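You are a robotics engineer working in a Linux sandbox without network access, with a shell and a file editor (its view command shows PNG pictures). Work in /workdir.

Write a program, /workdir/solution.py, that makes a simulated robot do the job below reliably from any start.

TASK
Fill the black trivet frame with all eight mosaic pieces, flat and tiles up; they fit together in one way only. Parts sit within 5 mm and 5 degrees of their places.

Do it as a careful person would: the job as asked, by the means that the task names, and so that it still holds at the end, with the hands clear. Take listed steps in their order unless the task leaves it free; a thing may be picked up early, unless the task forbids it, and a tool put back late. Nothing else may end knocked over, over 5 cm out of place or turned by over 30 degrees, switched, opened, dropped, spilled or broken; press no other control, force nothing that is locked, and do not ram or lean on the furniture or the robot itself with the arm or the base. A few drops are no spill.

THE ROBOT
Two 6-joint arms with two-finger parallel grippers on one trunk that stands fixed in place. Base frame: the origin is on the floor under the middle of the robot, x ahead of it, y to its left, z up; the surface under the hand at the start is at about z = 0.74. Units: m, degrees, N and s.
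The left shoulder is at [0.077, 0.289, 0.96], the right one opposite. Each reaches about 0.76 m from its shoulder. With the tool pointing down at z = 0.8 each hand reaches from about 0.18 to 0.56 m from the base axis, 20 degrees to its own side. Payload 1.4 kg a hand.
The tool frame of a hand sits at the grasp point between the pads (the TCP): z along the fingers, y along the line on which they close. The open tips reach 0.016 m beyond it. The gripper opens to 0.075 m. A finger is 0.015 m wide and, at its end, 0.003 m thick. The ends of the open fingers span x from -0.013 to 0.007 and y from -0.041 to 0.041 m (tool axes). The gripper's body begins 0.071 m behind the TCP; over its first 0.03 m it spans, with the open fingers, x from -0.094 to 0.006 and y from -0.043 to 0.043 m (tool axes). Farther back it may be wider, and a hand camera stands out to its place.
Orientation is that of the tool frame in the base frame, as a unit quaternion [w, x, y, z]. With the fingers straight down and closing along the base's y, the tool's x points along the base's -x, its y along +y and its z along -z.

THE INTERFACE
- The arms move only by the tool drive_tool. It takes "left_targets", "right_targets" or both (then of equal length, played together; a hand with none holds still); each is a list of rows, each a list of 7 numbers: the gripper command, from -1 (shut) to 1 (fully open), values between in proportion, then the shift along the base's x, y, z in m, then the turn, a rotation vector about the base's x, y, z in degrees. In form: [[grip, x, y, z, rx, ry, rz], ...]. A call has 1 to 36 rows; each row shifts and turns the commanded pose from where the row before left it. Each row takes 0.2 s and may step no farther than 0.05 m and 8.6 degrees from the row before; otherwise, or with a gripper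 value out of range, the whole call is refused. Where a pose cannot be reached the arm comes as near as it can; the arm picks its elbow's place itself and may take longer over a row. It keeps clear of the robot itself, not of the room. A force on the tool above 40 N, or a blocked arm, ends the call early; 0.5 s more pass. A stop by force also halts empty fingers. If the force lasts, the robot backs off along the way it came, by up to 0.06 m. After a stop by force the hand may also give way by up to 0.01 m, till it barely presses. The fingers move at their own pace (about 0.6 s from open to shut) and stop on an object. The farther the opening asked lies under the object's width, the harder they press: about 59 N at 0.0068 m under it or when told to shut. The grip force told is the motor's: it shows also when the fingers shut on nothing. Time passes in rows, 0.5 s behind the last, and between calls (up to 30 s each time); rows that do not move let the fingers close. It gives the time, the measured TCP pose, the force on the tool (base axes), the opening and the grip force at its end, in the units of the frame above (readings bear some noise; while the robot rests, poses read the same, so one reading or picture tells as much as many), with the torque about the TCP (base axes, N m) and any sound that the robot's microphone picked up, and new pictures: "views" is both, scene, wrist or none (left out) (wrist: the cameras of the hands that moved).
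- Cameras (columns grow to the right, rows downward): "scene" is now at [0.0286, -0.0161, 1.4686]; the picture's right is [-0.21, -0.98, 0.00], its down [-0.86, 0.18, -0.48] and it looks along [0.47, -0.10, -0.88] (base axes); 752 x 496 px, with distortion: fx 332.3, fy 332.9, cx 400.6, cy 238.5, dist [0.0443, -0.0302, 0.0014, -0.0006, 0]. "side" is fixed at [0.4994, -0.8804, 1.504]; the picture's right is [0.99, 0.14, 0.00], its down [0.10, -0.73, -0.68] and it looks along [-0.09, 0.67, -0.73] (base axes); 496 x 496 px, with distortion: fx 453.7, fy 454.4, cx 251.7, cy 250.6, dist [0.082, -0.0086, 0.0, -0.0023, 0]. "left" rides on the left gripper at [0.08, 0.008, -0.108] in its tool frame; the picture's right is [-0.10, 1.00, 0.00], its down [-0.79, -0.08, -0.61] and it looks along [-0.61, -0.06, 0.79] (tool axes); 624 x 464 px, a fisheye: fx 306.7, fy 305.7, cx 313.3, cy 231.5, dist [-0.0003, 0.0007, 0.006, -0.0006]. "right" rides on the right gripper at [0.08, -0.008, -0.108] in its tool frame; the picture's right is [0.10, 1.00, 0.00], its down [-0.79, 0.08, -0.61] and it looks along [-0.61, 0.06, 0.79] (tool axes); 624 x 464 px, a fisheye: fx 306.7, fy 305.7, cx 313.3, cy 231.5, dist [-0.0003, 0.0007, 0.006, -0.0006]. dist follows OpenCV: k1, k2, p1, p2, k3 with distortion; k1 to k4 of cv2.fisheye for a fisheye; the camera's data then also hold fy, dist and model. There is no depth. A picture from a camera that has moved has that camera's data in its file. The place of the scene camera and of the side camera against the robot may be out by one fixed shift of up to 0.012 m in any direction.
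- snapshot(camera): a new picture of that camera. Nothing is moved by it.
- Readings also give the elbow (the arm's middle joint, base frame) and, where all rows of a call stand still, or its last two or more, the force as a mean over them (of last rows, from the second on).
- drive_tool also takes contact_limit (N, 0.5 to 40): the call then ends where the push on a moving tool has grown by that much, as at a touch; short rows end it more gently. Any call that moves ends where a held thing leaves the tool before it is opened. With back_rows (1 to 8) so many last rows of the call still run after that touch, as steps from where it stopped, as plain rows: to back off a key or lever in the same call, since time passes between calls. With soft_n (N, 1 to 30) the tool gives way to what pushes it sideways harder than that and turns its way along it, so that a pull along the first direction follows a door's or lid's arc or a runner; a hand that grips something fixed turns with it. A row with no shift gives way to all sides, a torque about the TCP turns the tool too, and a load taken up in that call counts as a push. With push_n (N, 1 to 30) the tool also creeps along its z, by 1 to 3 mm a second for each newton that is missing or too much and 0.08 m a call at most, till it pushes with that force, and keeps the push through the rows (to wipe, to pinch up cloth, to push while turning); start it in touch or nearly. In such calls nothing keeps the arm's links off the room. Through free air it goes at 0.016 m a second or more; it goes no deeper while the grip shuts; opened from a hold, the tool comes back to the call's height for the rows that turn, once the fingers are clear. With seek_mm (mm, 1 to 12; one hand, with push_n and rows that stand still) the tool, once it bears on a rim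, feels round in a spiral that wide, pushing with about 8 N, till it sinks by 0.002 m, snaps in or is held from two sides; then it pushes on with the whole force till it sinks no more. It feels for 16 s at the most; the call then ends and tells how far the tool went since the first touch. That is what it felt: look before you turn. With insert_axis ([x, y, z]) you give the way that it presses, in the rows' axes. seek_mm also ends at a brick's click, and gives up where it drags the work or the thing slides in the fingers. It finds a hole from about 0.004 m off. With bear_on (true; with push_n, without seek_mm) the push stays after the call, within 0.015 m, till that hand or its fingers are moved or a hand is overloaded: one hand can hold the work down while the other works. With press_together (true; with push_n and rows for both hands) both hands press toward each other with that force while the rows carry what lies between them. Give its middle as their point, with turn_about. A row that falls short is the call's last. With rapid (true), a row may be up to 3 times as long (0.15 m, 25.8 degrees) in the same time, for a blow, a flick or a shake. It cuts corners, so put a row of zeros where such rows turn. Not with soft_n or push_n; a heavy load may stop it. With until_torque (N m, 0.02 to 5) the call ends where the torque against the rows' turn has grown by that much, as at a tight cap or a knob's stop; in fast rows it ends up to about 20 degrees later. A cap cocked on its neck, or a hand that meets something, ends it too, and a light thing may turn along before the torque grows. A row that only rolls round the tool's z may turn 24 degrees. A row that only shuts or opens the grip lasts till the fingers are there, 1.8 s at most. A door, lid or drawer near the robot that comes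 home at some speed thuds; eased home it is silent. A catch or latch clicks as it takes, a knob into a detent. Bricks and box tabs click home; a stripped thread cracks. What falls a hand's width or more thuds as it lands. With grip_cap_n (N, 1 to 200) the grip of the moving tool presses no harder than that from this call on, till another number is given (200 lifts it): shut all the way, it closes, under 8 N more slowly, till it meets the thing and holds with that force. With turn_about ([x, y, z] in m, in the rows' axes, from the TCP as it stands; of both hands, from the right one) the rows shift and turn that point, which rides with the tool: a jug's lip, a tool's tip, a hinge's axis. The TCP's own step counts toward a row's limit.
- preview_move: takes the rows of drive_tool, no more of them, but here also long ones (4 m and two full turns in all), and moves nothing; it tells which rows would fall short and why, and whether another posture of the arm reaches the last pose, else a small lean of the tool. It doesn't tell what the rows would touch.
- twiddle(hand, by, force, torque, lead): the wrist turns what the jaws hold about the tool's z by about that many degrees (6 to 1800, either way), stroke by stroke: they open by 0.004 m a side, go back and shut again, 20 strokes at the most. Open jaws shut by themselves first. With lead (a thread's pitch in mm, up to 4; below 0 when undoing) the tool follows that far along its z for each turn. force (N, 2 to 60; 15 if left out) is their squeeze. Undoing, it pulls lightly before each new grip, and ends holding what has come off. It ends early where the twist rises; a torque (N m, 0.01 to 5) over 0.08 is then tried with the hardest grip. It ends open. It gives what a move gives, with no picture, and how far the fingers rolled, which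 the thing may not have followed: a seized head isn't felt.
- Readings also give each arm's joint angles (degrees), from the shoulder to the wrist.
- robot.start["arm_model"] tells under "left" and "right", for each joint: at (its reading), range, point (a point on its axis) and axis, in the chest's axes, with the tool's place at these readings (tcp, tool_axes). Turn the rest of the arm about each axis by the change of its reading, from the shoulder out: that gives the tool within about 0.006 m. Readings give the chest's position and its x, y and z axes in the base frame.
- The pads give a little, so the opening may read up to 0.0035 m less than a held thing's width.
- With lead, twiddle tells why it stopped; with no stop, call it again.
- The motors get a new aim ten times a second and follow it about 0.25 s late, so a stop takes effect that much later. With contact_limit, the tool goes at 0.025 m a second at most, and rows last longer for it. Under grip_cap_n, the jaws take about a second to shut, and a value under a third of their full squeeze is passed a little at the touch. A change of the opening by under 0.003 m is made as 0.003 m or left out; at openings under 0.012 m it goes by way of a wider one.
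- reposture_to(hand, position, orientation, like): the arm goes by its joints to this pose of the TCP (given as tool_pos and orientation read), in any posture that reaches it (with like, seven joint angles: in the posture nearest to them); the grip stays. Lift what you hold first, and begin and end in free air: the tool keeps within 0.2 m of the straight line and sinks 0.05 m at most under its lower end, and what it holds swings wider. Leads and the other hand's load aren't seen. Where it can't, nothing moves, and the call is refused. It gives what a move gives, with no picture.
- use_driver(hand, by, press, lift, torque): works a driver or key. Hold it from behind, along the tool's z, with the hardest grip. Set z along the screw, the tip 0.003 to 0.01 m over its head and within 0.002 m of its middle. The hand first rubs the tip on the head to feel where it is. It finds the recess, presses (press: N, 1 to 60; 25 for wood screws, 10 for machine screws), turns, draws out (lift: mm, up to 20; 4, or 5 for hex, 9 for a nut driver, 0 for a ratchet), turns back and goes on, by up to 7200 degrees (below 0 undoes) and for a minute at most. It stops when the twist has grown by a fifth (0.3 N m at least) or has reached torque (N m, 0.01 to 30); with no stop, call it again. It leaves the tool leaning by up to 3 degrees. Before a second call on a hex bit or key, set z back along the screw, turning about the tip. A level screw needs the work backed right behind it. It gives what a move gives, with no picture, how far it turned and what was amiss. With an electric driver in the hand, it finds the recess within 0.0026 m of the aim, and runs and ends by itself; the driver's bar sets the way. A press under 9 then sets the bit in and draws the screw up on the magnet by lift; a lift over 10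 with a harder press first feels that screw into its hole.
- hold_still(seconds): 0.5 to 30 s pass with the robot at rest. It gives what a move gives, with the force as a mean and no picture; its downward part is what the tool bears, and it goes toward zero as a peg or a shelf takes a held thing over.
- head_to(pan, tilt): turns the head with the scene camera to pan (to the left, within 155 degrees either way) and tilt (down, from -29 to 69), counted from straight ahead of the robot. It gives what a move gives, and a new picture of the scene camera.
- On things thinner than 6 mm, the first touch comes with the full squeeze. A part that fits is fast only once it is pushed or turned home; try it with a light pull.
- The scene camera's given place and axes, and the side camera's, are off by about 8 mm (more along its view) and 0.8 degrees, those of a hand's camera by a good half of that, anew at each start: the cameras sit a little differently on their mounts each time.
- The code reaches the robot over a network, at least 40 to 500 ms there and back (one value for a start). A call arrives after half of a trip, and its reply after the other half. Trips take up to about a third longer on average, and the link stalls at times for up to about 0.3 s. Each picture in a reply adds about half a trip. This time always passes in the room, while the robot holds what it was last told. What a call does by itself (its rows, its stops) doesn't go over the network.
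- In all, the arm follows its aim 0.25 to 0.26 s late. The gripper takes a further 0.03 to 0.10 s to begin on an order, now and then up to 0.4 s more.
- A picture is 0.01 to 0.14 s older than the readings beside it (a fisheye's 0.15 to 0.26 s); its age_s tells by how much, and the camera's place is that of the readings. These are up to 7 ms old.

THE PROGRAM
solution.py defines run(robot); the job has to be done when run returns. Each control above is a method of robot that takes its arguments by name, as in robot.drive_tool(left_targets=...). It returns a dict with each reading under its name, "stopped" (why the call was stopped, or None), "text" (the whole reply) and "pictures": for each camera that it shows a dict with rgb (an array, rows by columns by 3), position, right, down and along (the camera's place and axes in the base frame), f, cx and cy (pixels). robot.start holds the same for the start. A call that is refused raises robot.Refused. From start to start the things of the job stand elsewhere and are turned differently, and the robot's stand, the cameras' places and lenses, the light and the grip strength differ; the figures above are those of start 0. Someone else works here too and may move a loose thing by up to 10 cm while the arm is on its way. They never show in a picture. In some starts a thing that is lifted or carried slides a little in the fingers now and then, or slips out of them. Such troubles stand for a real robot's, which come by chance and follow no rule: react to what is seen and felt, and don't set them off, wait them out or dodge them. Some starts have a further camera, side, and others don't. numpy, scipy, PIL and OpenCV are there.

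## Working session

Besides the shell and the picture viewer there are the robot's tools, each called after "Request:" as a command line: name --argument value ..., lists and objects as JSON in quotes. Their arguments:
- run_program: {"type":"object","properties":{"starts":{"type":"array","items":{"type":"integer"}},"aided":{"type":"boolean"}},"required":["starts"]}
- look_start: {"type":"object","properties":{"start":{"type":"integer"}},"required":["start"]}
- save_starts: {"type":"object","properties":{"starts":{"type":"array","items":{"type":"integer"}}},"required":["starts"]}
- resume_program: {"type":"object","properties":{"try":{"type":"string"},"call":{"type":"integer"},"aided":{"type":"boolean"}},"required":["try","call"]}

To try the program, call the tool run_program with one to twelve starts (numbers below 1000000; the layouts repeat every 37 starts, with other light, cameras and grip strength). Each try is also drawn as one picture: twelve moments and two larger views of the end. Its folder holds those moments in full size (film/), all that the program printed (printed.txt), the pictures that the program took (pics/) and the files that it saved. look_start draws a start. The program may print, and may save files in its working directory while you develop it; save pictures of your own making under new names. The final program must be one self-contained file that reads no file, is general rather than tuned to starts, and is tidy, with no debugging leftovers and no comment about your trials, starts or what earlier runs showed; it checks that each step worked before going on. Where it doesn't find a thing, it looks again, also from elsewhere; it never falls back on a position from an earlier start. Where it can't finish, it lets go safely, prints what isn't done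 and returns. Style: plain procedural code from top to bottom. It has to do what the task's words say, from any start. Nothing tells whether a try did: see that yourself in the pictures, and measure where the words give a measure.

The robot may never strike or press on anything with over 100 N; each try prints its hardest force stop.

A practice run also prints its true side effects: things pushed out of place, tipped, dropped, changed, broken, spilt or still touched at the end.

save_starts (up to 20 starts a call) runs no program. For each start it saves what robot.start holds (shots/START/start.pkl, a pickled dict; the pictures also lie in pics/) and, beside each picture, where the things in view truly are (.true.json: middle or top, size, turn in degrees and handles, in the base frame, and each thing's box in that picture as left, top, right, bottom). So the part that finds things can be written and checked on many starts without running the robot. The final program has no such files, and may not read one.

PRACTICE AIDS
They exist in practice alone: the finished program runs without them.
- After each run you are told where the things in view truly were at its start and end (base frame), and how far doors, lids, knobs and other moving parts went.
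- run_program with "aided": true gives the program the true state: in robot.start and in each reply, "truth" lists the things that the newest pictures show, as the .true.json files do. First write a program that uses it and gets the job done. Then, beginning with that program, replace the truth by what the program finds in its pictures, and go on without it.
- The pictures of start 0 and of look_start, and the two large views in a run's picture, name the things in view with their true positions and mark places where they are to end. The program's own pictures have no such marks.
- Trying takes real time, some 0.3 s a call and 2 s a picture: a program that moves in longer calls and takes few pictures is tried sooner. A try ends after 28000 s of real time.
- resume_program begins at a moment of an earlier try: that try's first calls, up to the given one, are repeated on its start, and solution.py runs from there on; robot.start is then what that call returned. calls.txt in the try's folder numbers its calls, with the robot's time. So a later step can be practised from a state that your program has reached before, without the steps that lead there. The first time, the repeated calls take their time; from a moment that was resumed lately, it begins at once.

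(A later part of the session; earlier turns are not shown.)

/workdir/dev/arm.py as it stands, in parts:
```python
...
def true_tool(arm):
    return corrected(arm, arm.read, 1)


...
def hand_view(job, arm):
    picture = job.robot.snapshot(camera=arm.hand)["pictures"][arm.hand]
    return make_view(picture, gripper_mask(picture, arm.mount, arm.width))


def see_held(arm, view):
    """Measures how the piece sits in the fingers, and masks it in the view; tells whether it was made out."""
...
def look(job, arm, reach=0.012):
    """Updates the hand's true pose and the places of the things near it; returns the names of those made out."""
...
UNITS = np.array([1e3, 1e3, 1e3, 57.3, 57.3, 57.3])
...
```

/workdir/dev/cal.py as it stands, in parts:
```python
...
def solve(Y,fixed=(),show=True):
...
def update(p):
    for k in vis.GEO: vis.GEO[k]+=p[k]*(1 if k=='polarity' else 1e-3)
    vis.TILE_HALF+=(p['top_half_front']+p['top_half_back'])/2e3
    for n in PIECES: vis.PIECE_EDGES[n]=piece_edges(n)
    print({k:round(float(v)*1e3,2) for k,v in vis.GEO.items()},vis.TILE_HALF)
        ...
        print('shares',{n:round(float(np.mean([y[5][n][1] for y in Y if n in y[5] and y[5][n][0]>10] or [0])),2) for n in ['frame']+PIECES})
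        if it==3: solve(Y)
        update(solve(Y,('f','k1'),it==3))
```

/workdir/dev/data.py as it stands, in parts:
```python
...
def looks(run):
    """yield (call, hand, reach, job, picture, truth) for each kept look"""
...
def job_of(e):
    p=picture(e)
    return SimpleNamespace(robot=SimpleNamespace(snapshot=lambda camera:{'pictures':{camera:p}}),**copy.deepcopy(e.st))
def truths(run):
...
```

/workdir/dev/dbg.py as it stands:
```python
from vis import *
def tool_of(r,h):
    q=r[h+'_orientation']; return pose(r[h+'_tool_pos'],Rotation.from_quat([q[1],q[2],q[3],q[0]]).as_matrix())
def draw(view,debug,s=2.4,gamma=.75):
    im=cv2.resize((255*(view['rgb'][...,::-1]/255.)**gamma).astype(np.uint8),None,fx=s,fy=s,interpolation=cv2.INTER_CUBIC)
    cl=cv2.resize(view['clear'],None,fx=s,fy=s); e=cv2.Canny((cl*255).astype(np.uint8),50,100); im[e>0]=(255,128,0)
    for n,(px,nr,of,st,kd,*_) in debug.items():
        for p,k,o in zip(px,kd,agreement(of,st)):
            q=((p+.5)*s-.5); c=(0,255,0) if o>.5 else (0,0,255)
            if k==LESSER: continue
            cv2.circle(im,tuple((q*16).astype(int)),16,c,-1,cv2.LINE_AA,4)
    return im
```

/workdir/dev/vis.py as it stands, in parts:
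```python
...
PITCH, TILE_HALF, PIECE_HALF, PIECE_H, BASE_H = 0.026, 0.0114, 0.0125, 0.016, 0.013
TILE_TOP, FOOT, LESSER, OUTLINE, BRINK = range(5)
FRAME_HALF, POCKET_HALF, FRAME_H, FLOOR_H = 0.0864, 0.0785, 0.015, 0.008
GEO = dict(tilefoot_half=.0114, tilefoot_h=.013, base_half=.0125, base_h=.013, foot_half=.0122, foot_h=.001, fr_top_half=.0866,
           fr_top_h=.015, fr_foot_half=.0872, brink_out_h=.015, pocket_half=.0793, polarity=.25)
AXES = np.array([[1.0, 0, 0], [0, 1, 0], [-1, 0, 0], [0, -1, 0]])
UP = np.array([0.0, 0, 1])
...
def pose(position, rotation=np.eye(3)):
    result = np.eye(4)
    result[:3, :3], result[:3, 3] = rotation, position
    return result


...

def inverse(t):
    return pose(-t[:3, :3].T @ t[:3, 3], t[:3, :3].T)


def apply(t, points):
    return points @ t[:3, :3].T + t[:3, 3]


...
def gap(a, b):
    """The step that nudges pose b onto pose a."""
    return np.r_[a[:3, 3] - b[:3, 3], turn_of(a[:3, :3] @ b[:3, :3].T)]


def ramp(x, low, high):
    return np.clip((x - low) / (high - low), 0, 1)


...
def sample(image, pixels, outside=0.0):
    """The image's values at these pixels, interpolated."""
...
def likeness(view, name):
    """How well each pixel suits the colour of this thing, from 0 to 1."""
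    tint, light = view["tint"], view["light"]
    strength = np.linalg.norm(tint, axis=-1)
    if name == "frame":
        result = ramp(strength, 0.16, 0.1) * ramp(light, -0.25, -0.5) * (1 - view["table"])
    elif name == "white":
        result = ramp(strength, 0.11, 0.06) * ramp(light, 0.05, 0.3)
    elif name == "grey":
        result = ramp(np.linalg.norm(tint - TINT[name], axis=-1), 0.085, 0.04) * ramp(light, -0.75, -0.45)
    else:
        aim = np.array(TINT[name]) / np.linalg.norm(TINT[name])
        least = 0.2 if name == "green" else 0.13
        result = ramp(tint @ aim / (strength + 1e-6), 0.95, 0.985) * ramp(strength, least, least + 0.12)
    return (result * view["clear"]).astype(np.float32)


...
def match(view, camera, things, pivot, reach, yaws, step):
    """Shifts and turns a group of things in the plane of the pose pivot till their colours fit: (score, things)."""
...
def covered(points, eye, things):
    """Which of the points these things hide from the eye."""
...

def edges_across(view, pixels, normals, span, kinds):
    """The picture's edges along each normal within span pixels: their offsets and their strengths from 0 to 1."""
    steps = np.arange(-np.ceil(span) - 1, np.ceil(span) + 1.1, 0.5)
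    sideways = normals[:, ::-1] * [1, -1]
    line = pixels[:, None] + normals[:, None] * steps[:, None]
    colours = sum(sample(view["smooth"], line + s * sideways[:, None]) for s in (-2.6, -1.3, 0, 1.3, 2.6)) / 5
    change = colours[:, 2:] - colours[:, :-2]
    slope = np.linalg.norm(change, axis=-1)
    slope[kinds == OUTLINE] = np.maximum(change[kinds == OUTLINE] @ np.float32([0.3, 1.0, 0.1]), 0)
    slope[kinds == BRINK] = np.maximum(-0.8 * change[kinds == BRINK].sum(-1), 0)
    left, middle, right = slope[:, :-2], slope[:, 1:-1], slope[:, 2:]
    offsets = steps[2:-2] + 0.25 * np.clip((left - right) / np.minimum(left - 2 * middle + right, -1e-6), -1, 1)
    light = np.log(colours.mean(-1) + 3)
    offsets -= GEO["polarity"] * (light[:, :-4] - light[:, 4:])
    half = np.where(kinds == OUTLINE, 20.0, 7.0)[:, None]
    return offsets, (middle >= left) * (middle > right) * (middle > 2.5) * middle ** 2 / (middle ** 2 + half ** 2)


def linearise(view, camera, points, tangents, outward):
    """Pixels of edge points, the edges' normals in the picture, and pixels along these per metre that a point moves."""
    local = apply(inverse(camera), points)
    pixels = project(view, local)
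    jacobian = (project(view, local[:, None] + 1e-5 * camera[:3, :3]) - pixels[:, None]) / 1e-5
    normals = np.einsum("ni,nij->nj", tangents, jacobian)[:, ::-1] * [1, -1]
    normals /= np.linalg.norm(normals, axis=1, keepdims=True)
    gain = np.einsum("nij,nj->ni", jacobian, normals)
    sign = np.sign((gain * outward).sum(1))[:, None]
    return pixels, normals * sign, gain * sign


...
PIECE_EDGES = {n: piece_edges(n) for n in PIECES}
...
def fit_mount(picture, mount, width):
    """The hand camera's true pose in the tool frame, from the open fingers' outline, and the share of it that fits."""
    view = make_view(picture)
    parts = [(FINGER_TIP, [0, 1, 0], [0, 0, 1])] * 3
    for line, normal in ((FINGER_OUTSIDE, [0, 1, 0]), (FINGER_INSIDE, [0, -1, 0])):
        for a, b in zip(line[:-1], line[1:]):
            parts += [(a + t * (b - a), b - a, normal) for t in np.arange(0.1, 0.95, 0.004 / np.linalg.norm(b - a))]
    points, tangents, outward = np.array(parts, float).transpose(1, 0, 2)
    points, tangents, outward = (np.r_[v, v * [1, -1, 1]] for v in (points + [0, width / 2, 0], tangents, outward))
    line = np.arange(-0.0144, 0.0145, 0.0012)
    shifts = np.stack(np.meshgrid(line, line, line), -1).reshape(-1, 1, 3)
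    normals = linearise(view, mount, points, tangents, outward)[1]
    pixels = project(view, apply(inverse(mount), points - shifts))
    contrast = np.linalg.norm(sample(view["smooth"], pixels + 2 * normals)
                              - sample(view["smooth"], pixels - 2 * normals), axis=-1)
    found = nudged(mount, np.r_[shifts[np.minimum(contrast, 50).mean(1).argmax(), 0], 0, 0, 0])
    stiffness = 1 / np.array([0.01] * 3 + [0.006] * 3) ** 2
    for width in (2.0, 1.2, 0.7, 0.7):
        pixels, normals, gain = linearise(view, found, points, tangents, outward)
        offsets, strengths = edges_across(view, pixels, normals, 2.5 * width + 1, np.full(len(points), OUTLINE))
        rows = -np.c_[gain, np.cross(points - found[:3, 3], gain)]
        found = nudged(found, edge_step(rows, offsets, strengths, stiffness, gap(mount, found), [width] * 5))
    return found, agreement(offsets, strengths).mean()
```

View /tmp/m.jpg

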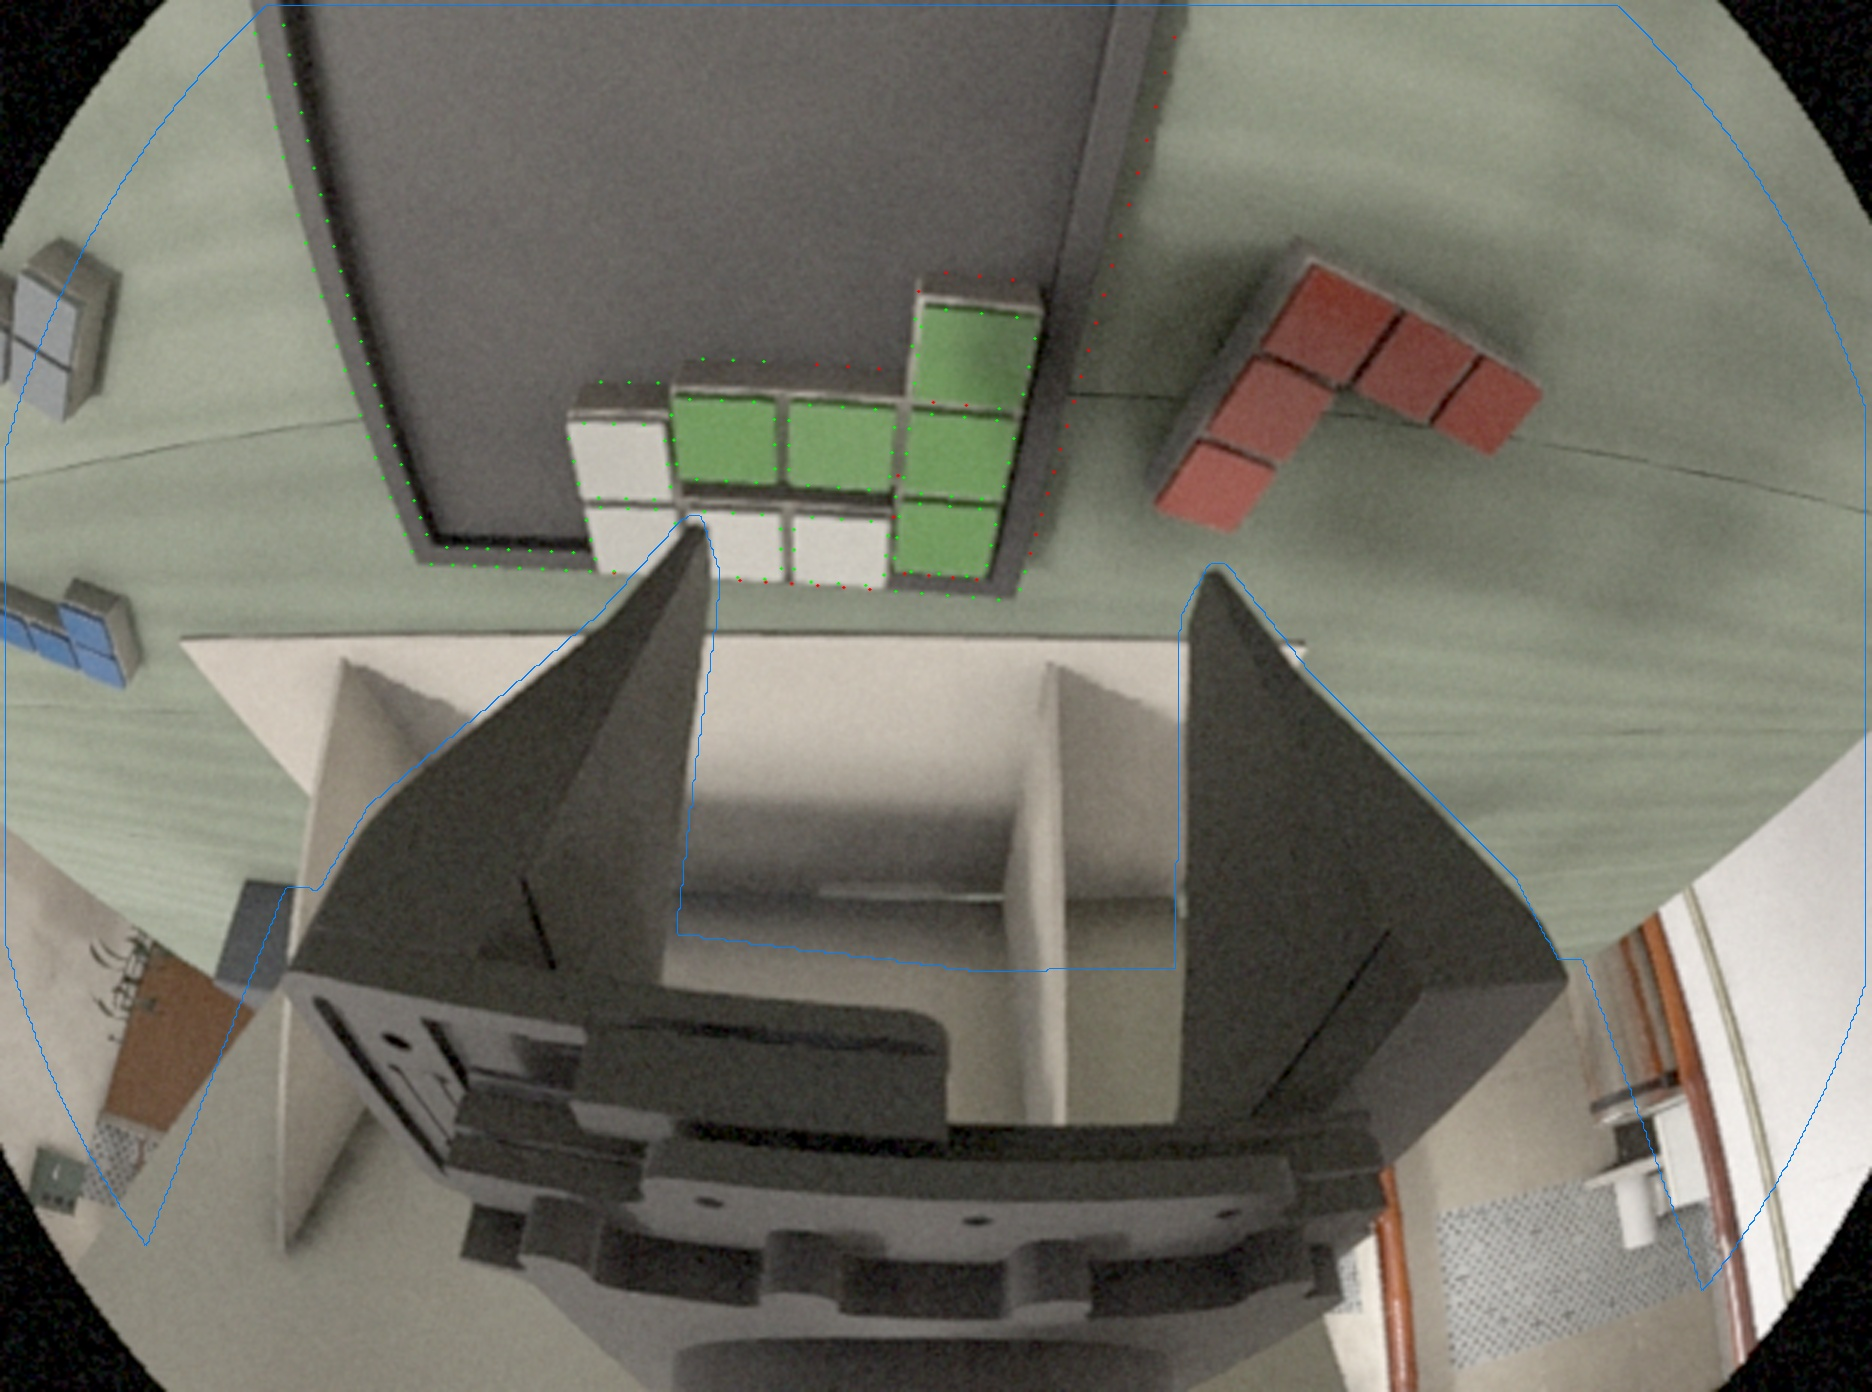

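```bash
cd /workdir/dev; python - <<'E'
v=open('vis.py').read()
v=v.replace("TILE_TOP, FOOT, LESSER, OUTLINE, BRINK = range(5)","TILE_TOP, FOOT, LESSER, OUTLINE, BRINK, DARK = range(6)")
old=v[v.index("def edges_across"):v.index("def linearise")]
new='''def edges_across(view, pixels, normals, span, kinds):
    """The picture's edges along each normal within span pixels: their offsets and their strengths from 0 to 1."""
    steps = np.arange(-np.ceil(span) - 2, np.ceil(span) + 2.1, 0.5)
    sideways = normals[:, ::-1] * [1, -1] * np.where(np.isin(kinds, (OUTLINE, BRINK)), 1.8, 0.9)[:, None]
    line = pixels[:, None] + normals[:, None] * steps[:, None]
    colours = sum(sample(view["smooth"], line + s * sideways[:, None]) for s in range(-3, 4)) / 7
    change = colours[:, 4:-2] - colours[:, 2:-4]
    slope = np.linalg.norm(change, axis=-1)
    slope[kinds == DARK] = np.maximum(0.5 * change[kinds == DARK].sum(-1), 0)
    slope[kinds == BRINK] = np.maximum(-0.6 * change[kinds == BRINK].sum(-1), 0)
    left, middle, right = slope[:, :-2], slope[:, 1:-1], slope[:, 2:]
    light = np.log(colours.mean(-1) + 3)
    offsets = (steps[4:-4] + 0.25 * np.clip((left - right) / np.minimum(left - 2 * middle + right, -1e-6), -1, 1)
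               - GEO["polarity"] * (light[:, 2:-6] - light[:, 6:-2]))
    strengths = (middle >= left) * (middle > right) * (middle > 2.5) * middle ** 2 / (middle ** 2 + 7 ** 2)
    green = np.log(colours + 8) @ np.float32([-0.5, 1, -0.5])
    strengths[kinds == OUTLINE] *= ramp(green[:, 8:] - green[:, :-8], 0.025, 0.06)[kinds == OUTLINE]
    return offsets, strengths


'''
v=v.replace(old,new).replace("np.full(len(points), OUTLINE)","np.full(len(points), DARK)")
v=v.replace("fr_top_half=.0866","fr_top_half=.0865").replace("fr_foot_half=.0872","fr_foot_half=.0865").replace("pocket_half=.0793","pocket_half=.079")
open('vis.py','w').write(v)
E
time python cal.py 012;  python ev.py 012
```

```text
shares {'frame': 0.92, 'red': 0.97, 'yellow': 0.0, 'orange': 0.0, 'blue': 0.0, 'teal': 0.88, 'green': 0.94, 'grey': 0.97, 'white': 0.93}
mad 0.19299526724941124
{'tilefoot_half': 11.39, 'tilefoot_h': 12.92, 'base_half': 12.43, 'base_h': 12.95, 'foot_half': 12.15, 'foot_h': 1.22, 'fr_top_half': 87.16, 'fr_top_h': 14.59, 'fr_foot_half': 86.28, 'brink_out_h': 14.91, 'pocket_half': 79.78, 'polarity': 332.67} 0.011363684985785704
shares {'frame': 0.94, 'red': 0.96, 'yellow': 0.0, 'orange': 0.0, 'blue': 0.0, 'teal': 0.88, 'green': 0.94, 'grey': 0.96, 'white': 0.93}
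mad 0.19216236649890572
{'tilefoot_half': 11.45, 'tilefoot_h': 12.94, 'base_half': 12.39, 'base_h': 12.82, 'foot_half': 12.17, 'foot_h': 1.27, 'fr_top_half': 87.76, 'fr_top_h': 13.72, 'fr_foot_half': 85.08, 'brink_out_h': 14.14, 'pocket_half': 80.33, 'polarity': 353.9} 0.011355808217212653
shares {'frame': 0.96, 'red': 0.97, 'yellow': 0.0, 'orange': 0.0, 'blue': 0.0, 'teal': 0.88, 'green': 0.94, 'grey': 0.96, 'white': 0.93}
mad 0.187528323684452
{'tilefoot_half': 11.52, 'tilefoot_h': 13.03, 'base_half': 12.41, 'base_h': 12.43, 'foot_half': 12.27, 'foot_h': 1.36, 'fr_top_half': 88.04, 'fr_top_h': 13.13, 'fr_foot_half': 84.31, 'brink_out_h': 14.84, 'pocket_half': 80.58, 'polarity': 282.3} 0.011385117281851381
shares {'frame': 0.96, 'red': 0.97, 'yellow': 0.0, 'orange': 0.0, 'blue': 0.0, 'teal': 0.88, 'green': 0.93, 'grey': 0.97, 'white': 0.93}
top_half_front    -0.03 +-0.01  n  2649 mad 0.19
top_half_back      0.09 +-0.01  n  3481 mad 0.17
tilefoot_half      0.04 +-0.01  n  2424 mad 0.31
tilefoot_h         0.08 +-0.02  n     0 mad 0.00
base_half          0.02 +-0.01  n  1998 mad 0.32
base_h            -0.25 +-0.02  n     0 mad 0.00
foot_half          0.09 +-0.02  n  1317 mad 0.24
foot_h             0.09 +-0.03  n     0 mad 0.00
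fr_top_half       -0.19 +-0.10  n  3378 mad 0.13
fr_top_h          -0.15 +-0.13  n     0 mad 0.00
fr_foot_half      -0.04 +-0.27  n     5 mad 0.18
brink_out_h        0.47 +-0.24  n   177 mad 0.11
pocket_half       -0.20 +-0.09  n  2973 mad 0.15
polarity          -0.08 +-0.01  n     0 mad 0.00
f                  0.47 +-0.08  n     0 mad 0.00
k1                -0.19 +-0.04  n     0 mad 0.00
floor             -0.31 +-0.11  n     0 mad 0.00
mad 0.185212035089813
top_half_front    -0.02 +-0.01  n  2649 mad 0.19
top_half_back      0.10 +-0.01  n  3481 mad 0.17
tilefoot_half      0.04 +-0.01  n  2424 mad 0.32
tilefoot_h         0.09 +-0.02  n     0 mad 0.00
base_half          0.02 +-0.01  n  1998 mad 0.32
base_h            -0.25 +-0.02  n     0 mad 0.00
foot_half          0.09 +-0.02  n  1317 mad 0.24
foot_h             0.09 +-0.03  n     0 mad 0.00
fr_top_half        0.03 +-0.08  n  3378 mad 0.13
fr_top_h          -0.25 +-0.13  n     0 mad 0.00
fr_foot_half      -0.11 +-0.26  n     5 mad 0.18
brink_out_h        0.59 +-0.24  n   177 mad 0.11
pocket_half        0.01 +-0.08  n  2973 mad 0.14
polarity          -0.10 +-0.01  n     0 mad 0.00
f                  0.00 +-0.00  n     0 mad 0.00
k1                -0.00 +-0.00  n     0 mad 0.00
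floor             -0.16 +-0.10  n     0 mad 0.00
mad 0.18437396274588852
{'tilefoot_half': 11.56, 'tilefoot_h': 13.12, 'base_half': 12.43, 'base_h': 12.18, 'foot_half': 12.36, 'foot_h': 1.45, 'fr_top_half': 88.08, 'fr_top_h': 12.89, 'fr_foot_half': 84.2, 'brink_out_h': 15.43, 'pocket_half': 80.59, 'polarity': 184.1} 0.0114236497213904
held   50 mean [-0.26, -0.03, 0.28, 0.32, -0.12] sd [1.04, 0.57, 0.73, 0.57, 0.73] max [3.2 1.5 3.5 1.9 2.1]
placed 23 mean [-0.88, -0.34, 0.13, -0.05, 0.0] sd [1.37, 0.83, 0.22, 0.54, 0.0] max [6.2 3.8 0.7 2.2 0. ]
lost 2
real	0m39.843s
user	0m37.560s
sys	0m1.724s
```

```bash
cd /workdir/dev; python - <<'E'
v=open('vis.py').read()
v=v.replace("fr_top_h=.015,","fr_top_h=.0153,").replace("brink_out_h=.015,","brink_out_h=.0153,").replace("pocket_half=.079,","pocket_half=.0791,").replace("foot_h=.001,","foot_h=.0012,").replace("polarity=.25","polarity=.3")
open('vis.py','w').write(v)
c=open('cal.py').read()
c=c.replace("update(solve(Y,('f','k1'),it==3))","update(solve(Y,('f','k1','fr_top_half','fr_foot_half','tilefoot_half','tilefoot_h','base_half','base_h','floor'),it==3))").replace("if it==3: solve(Y)\n","pass\n")
open('cal.py','w').write(c)
E
python ev.py 012 -v | tail -32| cut -c1-150; python - <<'E'
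import arm
from act import *
from data import *
from dbg import draw
L={e.n:e for e in looks('012')}
ims=[]
for n in (263,):
    e=L[n]; job=job_of(e); a=job.arms[e.hand]; arm.LOG=lambda *x,**k:print(x); look(job,a,e.reach)
    ims.append(draw(a.view,arm.DEBUG,s=2,gamma=.6))
cv2.imwrite('/tmp/m.jpg',ims[0])
E
```

```text
156 white [-0.2 -0.   0.1 -0.3  0.9  1. ] white 28/0.92 | frame 46/0.94
158 white [-1.1 -0.3  0.7 -0.3  1.7  2. ] white 28/0.88 | frame 43/0.98
160 white [-0.8 -0.7  0.2  0.3  0.8  2. ] white 28/0.78 | frame 45/0.92
162 white [-1.7  0.5  0.7  0.4  1.8  2. ] white 28/0.86 | frame 45/0.90
165 None None white 48/0.96 frame 46/1.00
180 green [-3.7 -1.2  0.6 -0.7  0.4  0. ] green 39/0.93 | red 33/0.98 frame 56/0.64 white 13/0.98
181 green [-0.2 -0.2  0.3 -0.2  0.2  0. ] green 39/0.93 | red 33/0.99 frame 50/0.85 white 13/1.00
184 green [-0.2  0.4  0.6 -0.6  0.7  1. ] green 40/0.91 | red 40/0.97 frame 51/0.75 white 12/1.00
186 green [-0.5 -0.4  0.5 -0.3  0.4  1. ] green 39/0.93 | red 41/0.97 frame 53/0.75 white 12/1.00
189 green [-0.3 -0.1  0.2 -0.3  0.5  1. ] green 40/0.92 | red 40/1.00 frame 56/0.78 white 11/1.00
191 green [-0.8  0.1  0.7 -0.4  1.   1. ] green 39/0.89 | red 41/0.99 frame 58/0.69 white 27/0.96
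194 None None red 38/0.98 green 60/0.93 frame 61/0.75 white 43/1.00
197 None None green 60/0.97 frame 64/0.90 white 40/1.00
199 None None green 58/0.99 frame 55/0.82 white 36/1.00
204 green [-1.1  0.   0.9  0.1  0.3  0. ] green 42/0.93 | frame 40/0.86 white 12/0.96
206 green [-1.4  0.2  0.9  0.1  0.8  1. ] green 42/0.97 | frame 38/0.92 white 15/0.98
209 green [-2.8  0.7  0.8  0.6  0.8  1. ] green 42/0.97 | frame 37/0.94 white 16/0.92
211 green [-1.4  0.5  0.7  0.8  0.9  1. ] green 41/0.97 | frame 35/0.96 white 16/0.91
215 green [-1.6  0.6  0.6  0.2  0.8  1. ] green 42/0.94 | frame 37/0.96 white 15/0.93
217 green [-0.9  0.5  0.4 -0.1  0.6  1. ] green 42/0.97 | frame 36/0.97 white 16/0.94
219 green [-1.6  0.5  0.8 -0.1  0.8  1. ] green 41/0.93 | frame 35/0.95 white 25/1.00
223 green [-0.3  0.4  0.4 -0.2  1.1  1. ] green 42/0.92 | frame 38/0.95 white 20/1.00
227 green [-1.2  0.1  0.7  0.3  0.6  1. ] green 42/0.90 | frame 40/0.93 white 18/1.00
229 green [-0.4  0.9  0.1  0.2  0.5  0. ] green 42/0.95 | frame 39/0.91 white 24/1.00
231 green [-0.7  0.8  0.4  0.2  0.3  0. ] green 42/0.91 | frame 38/0.94 white 29/1.00
234 None None green 60/0.94 frame 61/0.76 white 44/1.00
263 teal None teal 43/0.87 | red 15/0.97
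264 teal None teal 43/0.88 | 
265 teal None teal 43/0.84 | 
held   49 mean [-0.7, -0.02, 0.73, 0.16, -0.08] sd [0.95, 0.53, 0.6, 0.47, 0.7] max [3.7 1.2 2.9 1.5 1.9]
placed 21 mean [-0.81, -0.37, 0.09, -0.01, 0.0] sd [1.25, 0.85, 0.17, 0.53, 0.0] max [6.  3.9 0.7 2.  0. ]
lost 3
('held', 'teal', '43/0.85', array([-0.36967684, -0.04903086,  0.1091279 ,  0.29687367, -0.37620001,
       -0.16258074]))
('look', 'red 15/0.97')
```

View /tmp/m.jpg

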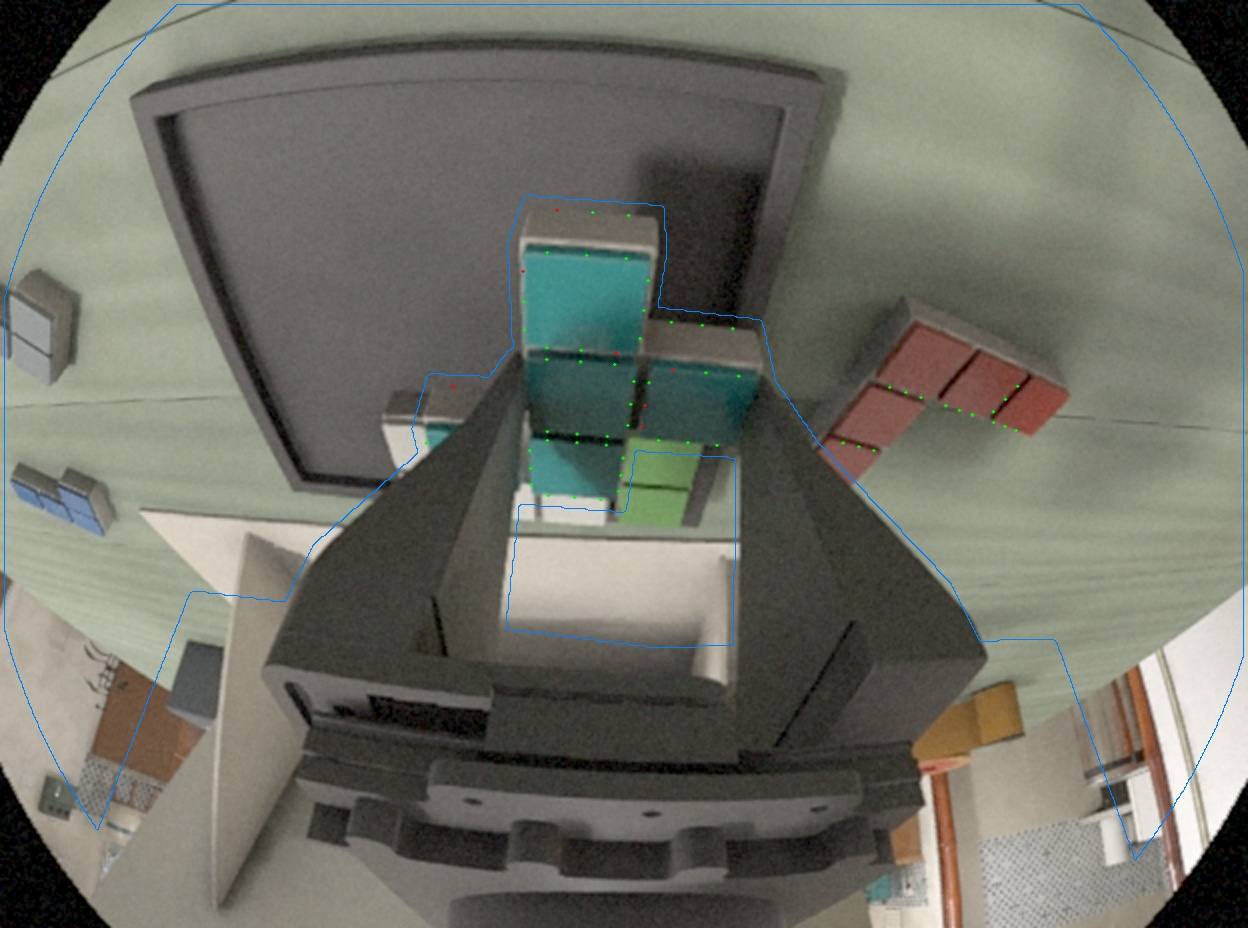

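```bash
cd /workdir/dev; python - <<'E'
import arm
from act import *
from data import *
from dbg import draw
np.set_printoptions(precision=3,suppress=True)
L={e.n:e for e in looks('012')}
for n in (251,254,256,261,263):
    e=L[n]; job=job_of(e); a=job.arms[e.hand]; print(n,e.reach,{k:job.things[k][:2,3].round(3).tolist() for k in('frame','red','teal')},'err',a.error*UNITS,job.checked)
v=hand_view(job,a); see_held(a,v); cam=true_tool(a)@a.mount
tray={n:job.things[n] for n in ['frame']+job.placed}
for th in(tray,{'red':job.things['red']}):
  for reach in(.05,.13):
    k=list(th)[0]; s,g=match(v,cam,th,th[k],reach,np.radians(np.arange(-15,16,5)),reach/14); print(k,reach,s,gap(g[k],th[k])*UNITS)
im=np.hstack([likeness(v,'frame'),v['table']]); im2=np.hstack([likeness(v,'red'),np.clip(v['light']*.5+.5,0,1)])
cv2.imwrite('/tmp/m.jpg',np.vstack([im,im2])*255)
E
```

```text
251 0.012 {'frame': [0.5, -0.115], 'red': [0.537, 0.041], 'teal': [0.341, 0.044]} err [ 0.     0.     2.608 -0.93   1.987  0.819] {'red', 'green', 'frame', 'white', 'grey'}
254 0.05 {'frame': [0.5, -0.112], 'red': [0.536, 0.04], 'teal': [0.341, 0.043]} err [ 0.     0.     0.392  0.238 -2.291  2.271] {'red', 'teal', 'frame', 'green', 'white', 'grey'}
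256 0.012 {'frame': [0.5, -0.106], 'red': [0.535, 0.045], 'teal': [0.342, 0.05]} err [ 0.     0.     2.995  1.225 -2.104  1.264] {'red', 'teal', 'frame', 'green', 'white', 'grey'}
261 0.012 {'frame': [0.5, -0.105], 'red': [0.535, 0.046], 'teal': [0.342, 0.05]} err [ 0.     0.     2.464  1.418 -2.24   1.404] {'red', 'teal', 'frame', 'green', 'white', 'grey'}
263 0.05 {'frame': [0.5, -0.105], 'red': [0.535, 0.046], 'teal': [0.342, 0.05]} err [ 0.     0.     2.464  1.418 -2.24   1.404] {'red', 'teal', 'frame', 'green', 'white', 'grey'}
frame 0.05 0.38702611697519274 [ 7.658  2.777 -0.     0.    -0.    -0.   ]
frame 0.13 0.31833771108838516 [ -8.32   10.509  -0.      0.     -0.    -10.001]
red 0.05 0.8635343393338781 [ 1.106  3.378 -0.    -0.    -0.     0.   ]
red 0.13 0.8621210370744977 [ 0.  0.  0. -0.  0. -5.][ WARN:0@0.766] global loadsave.cpp:1063 imwrite_ Unsupported depth image for selected encoder is fallbacked to CV_8U.
```

View /tmp/m.jpg

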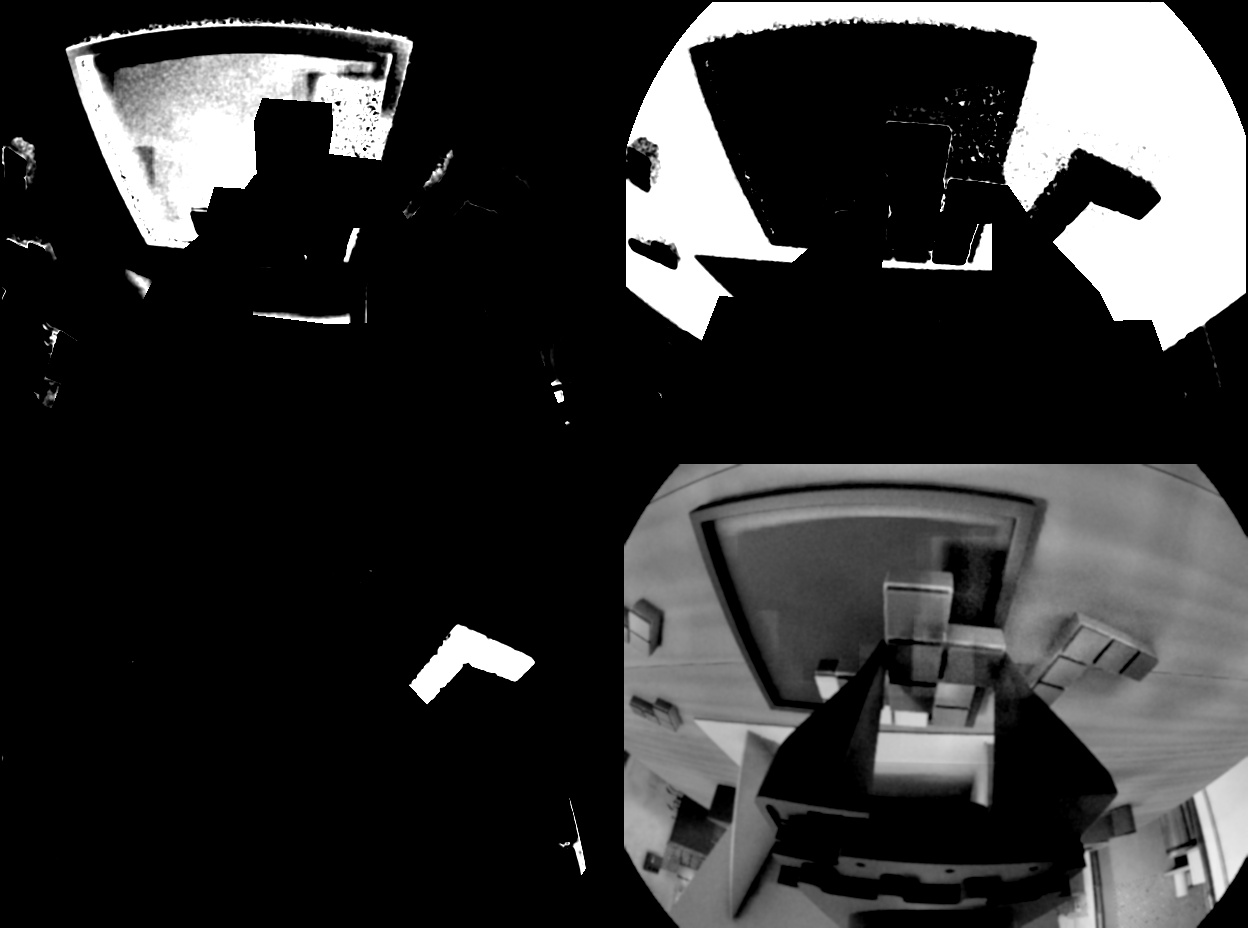

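```bash
cd /workdir/dev; python - <<'E'
import arm,vis
from act import *
from data import *
np.set_printoptions(precision=3,suppress=True)
L={e.n:e for e in looks('012')}
e=L[263]; job=job_of(e); a=job.arms[e.hand]
v=hand_view(job,a); see_held(a,v); cam=true_tool(a)@a.mount
P=apply(job.things['red'],PIECE_EDGES['red'][0])+.0003*UP
for n,t in job.things.items(): print(n,t[:3,3],covered(P,cam[:3,3],{n:t}).sum(),len(P))
E
```

```text
red [0.535 0.046 0.74 ] 111 192
teal [0.342 0.05  0.74 ] 0 192
grey [ 0.461 -0.323  0.74 ] 0 192
white [ 0.552 -0.104  0.748] 0 192
green [ 0.54  -0.076  0.748] 0 192
frame [ 0.5   -0.105  0.74 ] 0 192
blue [ 0.601 -0.427  0.74 ] 0 192
orange [ 0.4   -0.488  0.74 ] 0 192
yellow [ 0.358 -0.244  0.74 ] 0 192
```

```bash
cd /workdir/dev; python - <<'E'
import arm,vis
from act import *
from data import *
np.set_printoptions(precision=3,suppress=True)
L={e.n:e for e in looks('012')}
e=L[263]; job=job_of(e); a=job.arms[e.hand]
f0=vis.fit
def f(view,camera,things,slack,others=None,**k):
    r=f0(view,camera,things,slack,others,**k); print(list(things),list(others or []),r[2],'cam',gap(r[0],camera)*UNITS,{n:(gap(r[1][n],things[n])*UNITS).round(1).tolist() for n in things}); return r
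arm.fit=f
look(job,a,e.reach)
E
```

```text
['teal'] [] {'teal': (43, 0.8535821166241603)} cam [ 0.  0. -0. -0.  0.  0.] {'teal': [-0.4, -0.0, 0.1, 0.3, -0.4, -0.2]}
['red', 'frame', 'white', 'green'] ['grey', 'blue', 'orange', 'yellow'] {'red': (24, 0.9602954653609129), 'frame': (79, 0.35969699253477566), 'white': (11, 0.6860660886899991), 'green': (15, 0.9985003461440404)} cam [-4.891 -2.205 -0.653  0.955 -0.229 -0.594] {'red': [3.7, -1.1, 0.0, -0.0, -0.0, -0.5], 'frame': [0.0, 0.0, 0.0, 0.0, -0.0, 0.0], 'white': [-2.1, -1.3, -0.0, 0.0, 0.0, -2.7], 'green': [-0.8, -1.0, -0.0, 0.0, -0.0, -0.8]}
['red'] ['frame', 'white', 'green', 'grey', 'blue', 'orange', 'yellow'] {'red': (15, 0.9706437710258696)} cam [-0.     0.    -1.005  0.02   0.319 -0.005] {'red': [2.0, -3.4, 0.0, -0.0, -0.0, 0.5]}
['red', 'frame', 'white', 'green'] ['grey', 'blue', 'orange', 'yellow'] {'red': (24, 0.649314483291366), 'frame': (79, 0.6346145278156246), 'white': (14, 0.5125495201154124), 'green': (16, 0.620212777905787)} cam [ 1.269 20.435  8.282 -2.41   0.834 -1.274] {'red': [8.3, 13.1, 0.0, 0.0, 0.0, -1.3], 'frame': [-0.0, -0.0, -0.0, -0.0, 0.0, -0.0], 'white': [2.1, 5.0, 0.0, 0.0, -0.0, -1.6], 'green': [1.6, 6.0, 0.0, -0.0, -0.0, -0.7]}
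[] ['frame', 'white', 'green', 'red', 'grey', 'blue', 'orange', 'yellow'] {} cam [0. 0. 0. 0. 0. 0.] {}
```

```bash
cd /workdir/dev; python - <<'E'
import arm,vis
from act import *
from data import *
np.set_printoptions(precision=3,suppress=True)
L={e.n:e for e in looks('012')}
e=L[263]; job=job_of(e); a=job.arms[e.hand]
v=hand_view(job,a); see_held(a,v); cam=true_tool(a)@a.mount; place=job.things['red']
points,tangents,outward,kinds=PIECE_EDGES['red']
points, tangents, outward = apply(place, points), tangents @ place[:3, :3].T, outward @ place[:3, :3].T
pixels, normals, gain = linearise(v, cam, points, tangents, outward); m=kinds==TILE_TOP
print((sample(v["clear"], pixels) > 0.99)[m].sum(), ((gain * outward).sum(1) > 200)[m].sum(), covered(points + 0.0002 * (outward + place[:3, 2]),cam[:3,3],{'red':place})[m].sum())
print(sample(v["clear"], pixels)[m]); print(v['clear'].dtype)
E
```

```text
55 60 24
[1. 1. 1. 1. 1. 1. 1. 1. 1. 1. 1. 1. 1. 1. 1. 1. 1. 1. 1. 1. 1. 1. 1. 1.
 1. 1. 1. 1. 1. 1. 1. 1. 1. 1. 1. 1. 1. 1. 1. 1. 1. 1. 1. 1. 1. 1. 1. 1.
 1. 1. 1. 0. 0. 1. 0. 0. 0. 1. 1. 1.]
float32
```

```bash
cd /workdir/dev; python - <<'E'
v=open('vis.py').read()
v=v.replace('''def inverse(t):
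    return pose(-t[:3, :3].T @ t[:3, 3], t[:3, :3].T)
''','''def inverse(t):
    return np.linalg.inv(t)
''')
v=v.replace('''result = ramp(strength, 0.16, 0.1) * ramp(light, -0.25, -0.5) * (1 - view["table"])''','''result = ramp(strength, 0.16, 0.1) * (1 - view["table"])
        if view["model"] != "fisheye":
            result *= ramp(light, -0.15, -0.45)''')
open('vis.py','w').write(v)
d=open('data.py').read()
d=d.replace('''    return SimpleNamespace(robot=SimpleNamespace(snapshot=lambda camera:{'pictures':{camera:p}}),**copy.deepcopy(e.st))''','''    job=SimpleNamespace(robot=SimpleNamespace(snapshot=lambda camera:{'pictures':{camera:p}}),**copy.deepcopy(e.st))
    for t in list(job.things.values())+[a.hold for a in job.arms.values() if a.hold is not None]:
        u,_,w=np.linalg.svd(t[:3,:3]); t[:3,:3]=u@w
    return job''')
open('data.py','w').write(d)
E
time python cal.py 012;  python ev.py 012
```

```text
shares {'frame': 0.92, 'red': 0.97, 'yellow': 0.0, 'orange': 0.0, 'blue': 0.0, 'teal': 0.88, 'green': 0.94, 'grey': 0.96, 'white': 0.94}
mad 0.19147398237677868
{'tilefoot_half': 11.4, 'tilefoot_h': 13.0, 'base_half': 12.5, 'base_h': 13.0, 'foot_half': 12.18, 'foot_h': 1.31, 'fr_top_half': 86.5, 'fr_top_h': 15.33, 'fr_foot_half': 86.5, 'brink_out_h': 16.58, 'pocket_half': 79.17, 'polarity': 264.23} 0.011386916624666652
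shares {'frame': 0.91, 'red': 0.97, 'yellow': 0.0, 'orange': 0.0, 'blue': 0.0, 'teal': 0.88, 'green': 0.95, 'grey': 0.96, 'white': 0.94}
mad 0.19183555192131915
{'tilefoot_half': 11.4, 'tilefoot_h': 13.0, 'base_half': 12.5, 'base_h': 13.0, 'foot_half': 12.19, 'foot_h': 1.34, 'fr_top_half': 86.5, 'fr_top_h': 15.4, 'fr_foot_half': 86.5, 'brink_out_h': 17.65, 'pocket_half': 79.17, 'polarity': 275.04} 0.011379943231228271
shares {'frame': 0.91, 'red': 0.96, 'yellow': 0.0, 'orange': 0.0, 'blue': 0.0, 'teal': 0.88, 'green': 0.94, 'grey': 0.96, 'white': 0.94}
mad 0.1900629787932996
{'tilefoot_half': 11.4, 'tilefoot_h': 13.0, 'base_half': 12.5, 'base_h': 13.0, 'foot_half': 12.19, 'foot_h': 1.35, 'fr_top_half': 86.5, 'fr_top_h': 15.44, 'fr_foot_half': 86.5, 'brink_out_h': 18.4, 'pocket_half': 79.17, 'polarity': 277.58} 0.011378519678028004
shares {'frame': 0.91, 'red': 0.97, 'yellow': 0.0, 'orange': 0.0, 'blue': 0.0, 'teal': 0.88, 'green': 0.95, 'grey': 0.96, 'white': 0.94}
top_half_front    -0.17 +-0.01  n  2787 mad 0.18
top_half_back      0.17 +-0.01  n  3633 mad 0.16
tilefoot_half     -0.00 +-0.00  n  2442 mad 0.36
tilefoot_h         0.00 +-0.00  n     0 mad 0.00
base_half          0.00 +-0.00  n  2155 mad 0.62
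base_h            -0.00 +-0.00  n     0 mad 0.00
foot_half          0.02 +-0.02  n  1392 mad 0.24
foot_h             0.01 +-0.02  n     0 mad 0.00
fr_top_half        0.00 +-0.00  n  3443 mad 0.12
fr_top_h           0.04 +-0.06  n     0 mad 0.00
fr_foot_half      -0.00 +-0.00  n     9 mad 2.11
brink_out_h        0.63 +-0.24  n   227 mad 0.09
pocket_half        0.00 +-0.01  n  3028 mad 0.15
polarity          -0.00 +-0.01  n     0 mad 0.00
f                  0.00 +-0.00  n     0 mad 0.00
k1                -0.00 +-0.00  n     0 mad 0.00
floor              0.00 +-0.00  n     0 mad 0.00
mad 0.1906298051558705
{'tilefoot_half': 11.4, 'tilefoot_h': 13.0, 'base_half': 12.5, 'base_h': 13.0, 'foot_half': 12.21, 'foot_h': 1.36, 'fr_top_half': 86.5, 'fr_top_h': 15.48, 'fr_foot_half': 86.5, 'brink_out_h': 19.03, 'pocket_half': 79.17, 'polarity': 277.35} 0.011378381367459306
held   52 mean [-0.56, -0.07, 0.63, 0.17, -0.09] sd [0.94, 0.5, 0.66, 0.46, 0.68] max [3.7 1.2 2.9 1.5 1.9]
placed 27 mean [-0.64, -0.55, 0.09, 0.07, 0.0] sd [1.21, 0.79, 0.13, 0.53, 0.0] max [6.  3.9 0.4 2.  0. ]
lost 0
real	0m41.376s
user	0m39.040s
sys	0m1.765s
```

```bash
cd /workdir/dev; python - <<'E'
import arm,vis
from act import *
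from data import *
from dbg import draw
np.set_printoptions(precision=1,suppress=True,linewidth=200)
L={e.n:e for e in looks('012')}
ims=[]
for n,(x,y) in((263,(40,5)),(246,(30,60)),(8,(100,0)),(237,(30,30))):
    e=L[n]; job=job_of(e); a=job.arms[e.hand]; arm.LOG=lambda *x,**k:print(x[:3]); look(job,a,e.reach)
    d=draw(a.view,arm.DEBUG,s=4.5,gamma=.55); ims.append(d[int(y*4.5):int(y*4.5)+700,int(x*4.5):int(x*4.5)+930])
cv2.imwrite('/tmp/m.jpg',np.vstack([np.hstack(ims[:2]),np.hstack(ims[2:])]))
E
```

```text
('held', 'teal', '43/0.85')
('look', 'red 54/0.96 frame 71/0.65 white 11/1.00 green 15/0.90')
('held', 'teal', '54/0.82')
('look', 'red 60/0.98 frame 38/0.21 white 46/1.00 green 60/0.98')
('look', 'red 60/0.91 frame 70/1.00')
('look', 'red 26/1.00 teal 60/0.94 frame 51/0.62 white 48/0.98 green 56/0.91')
```

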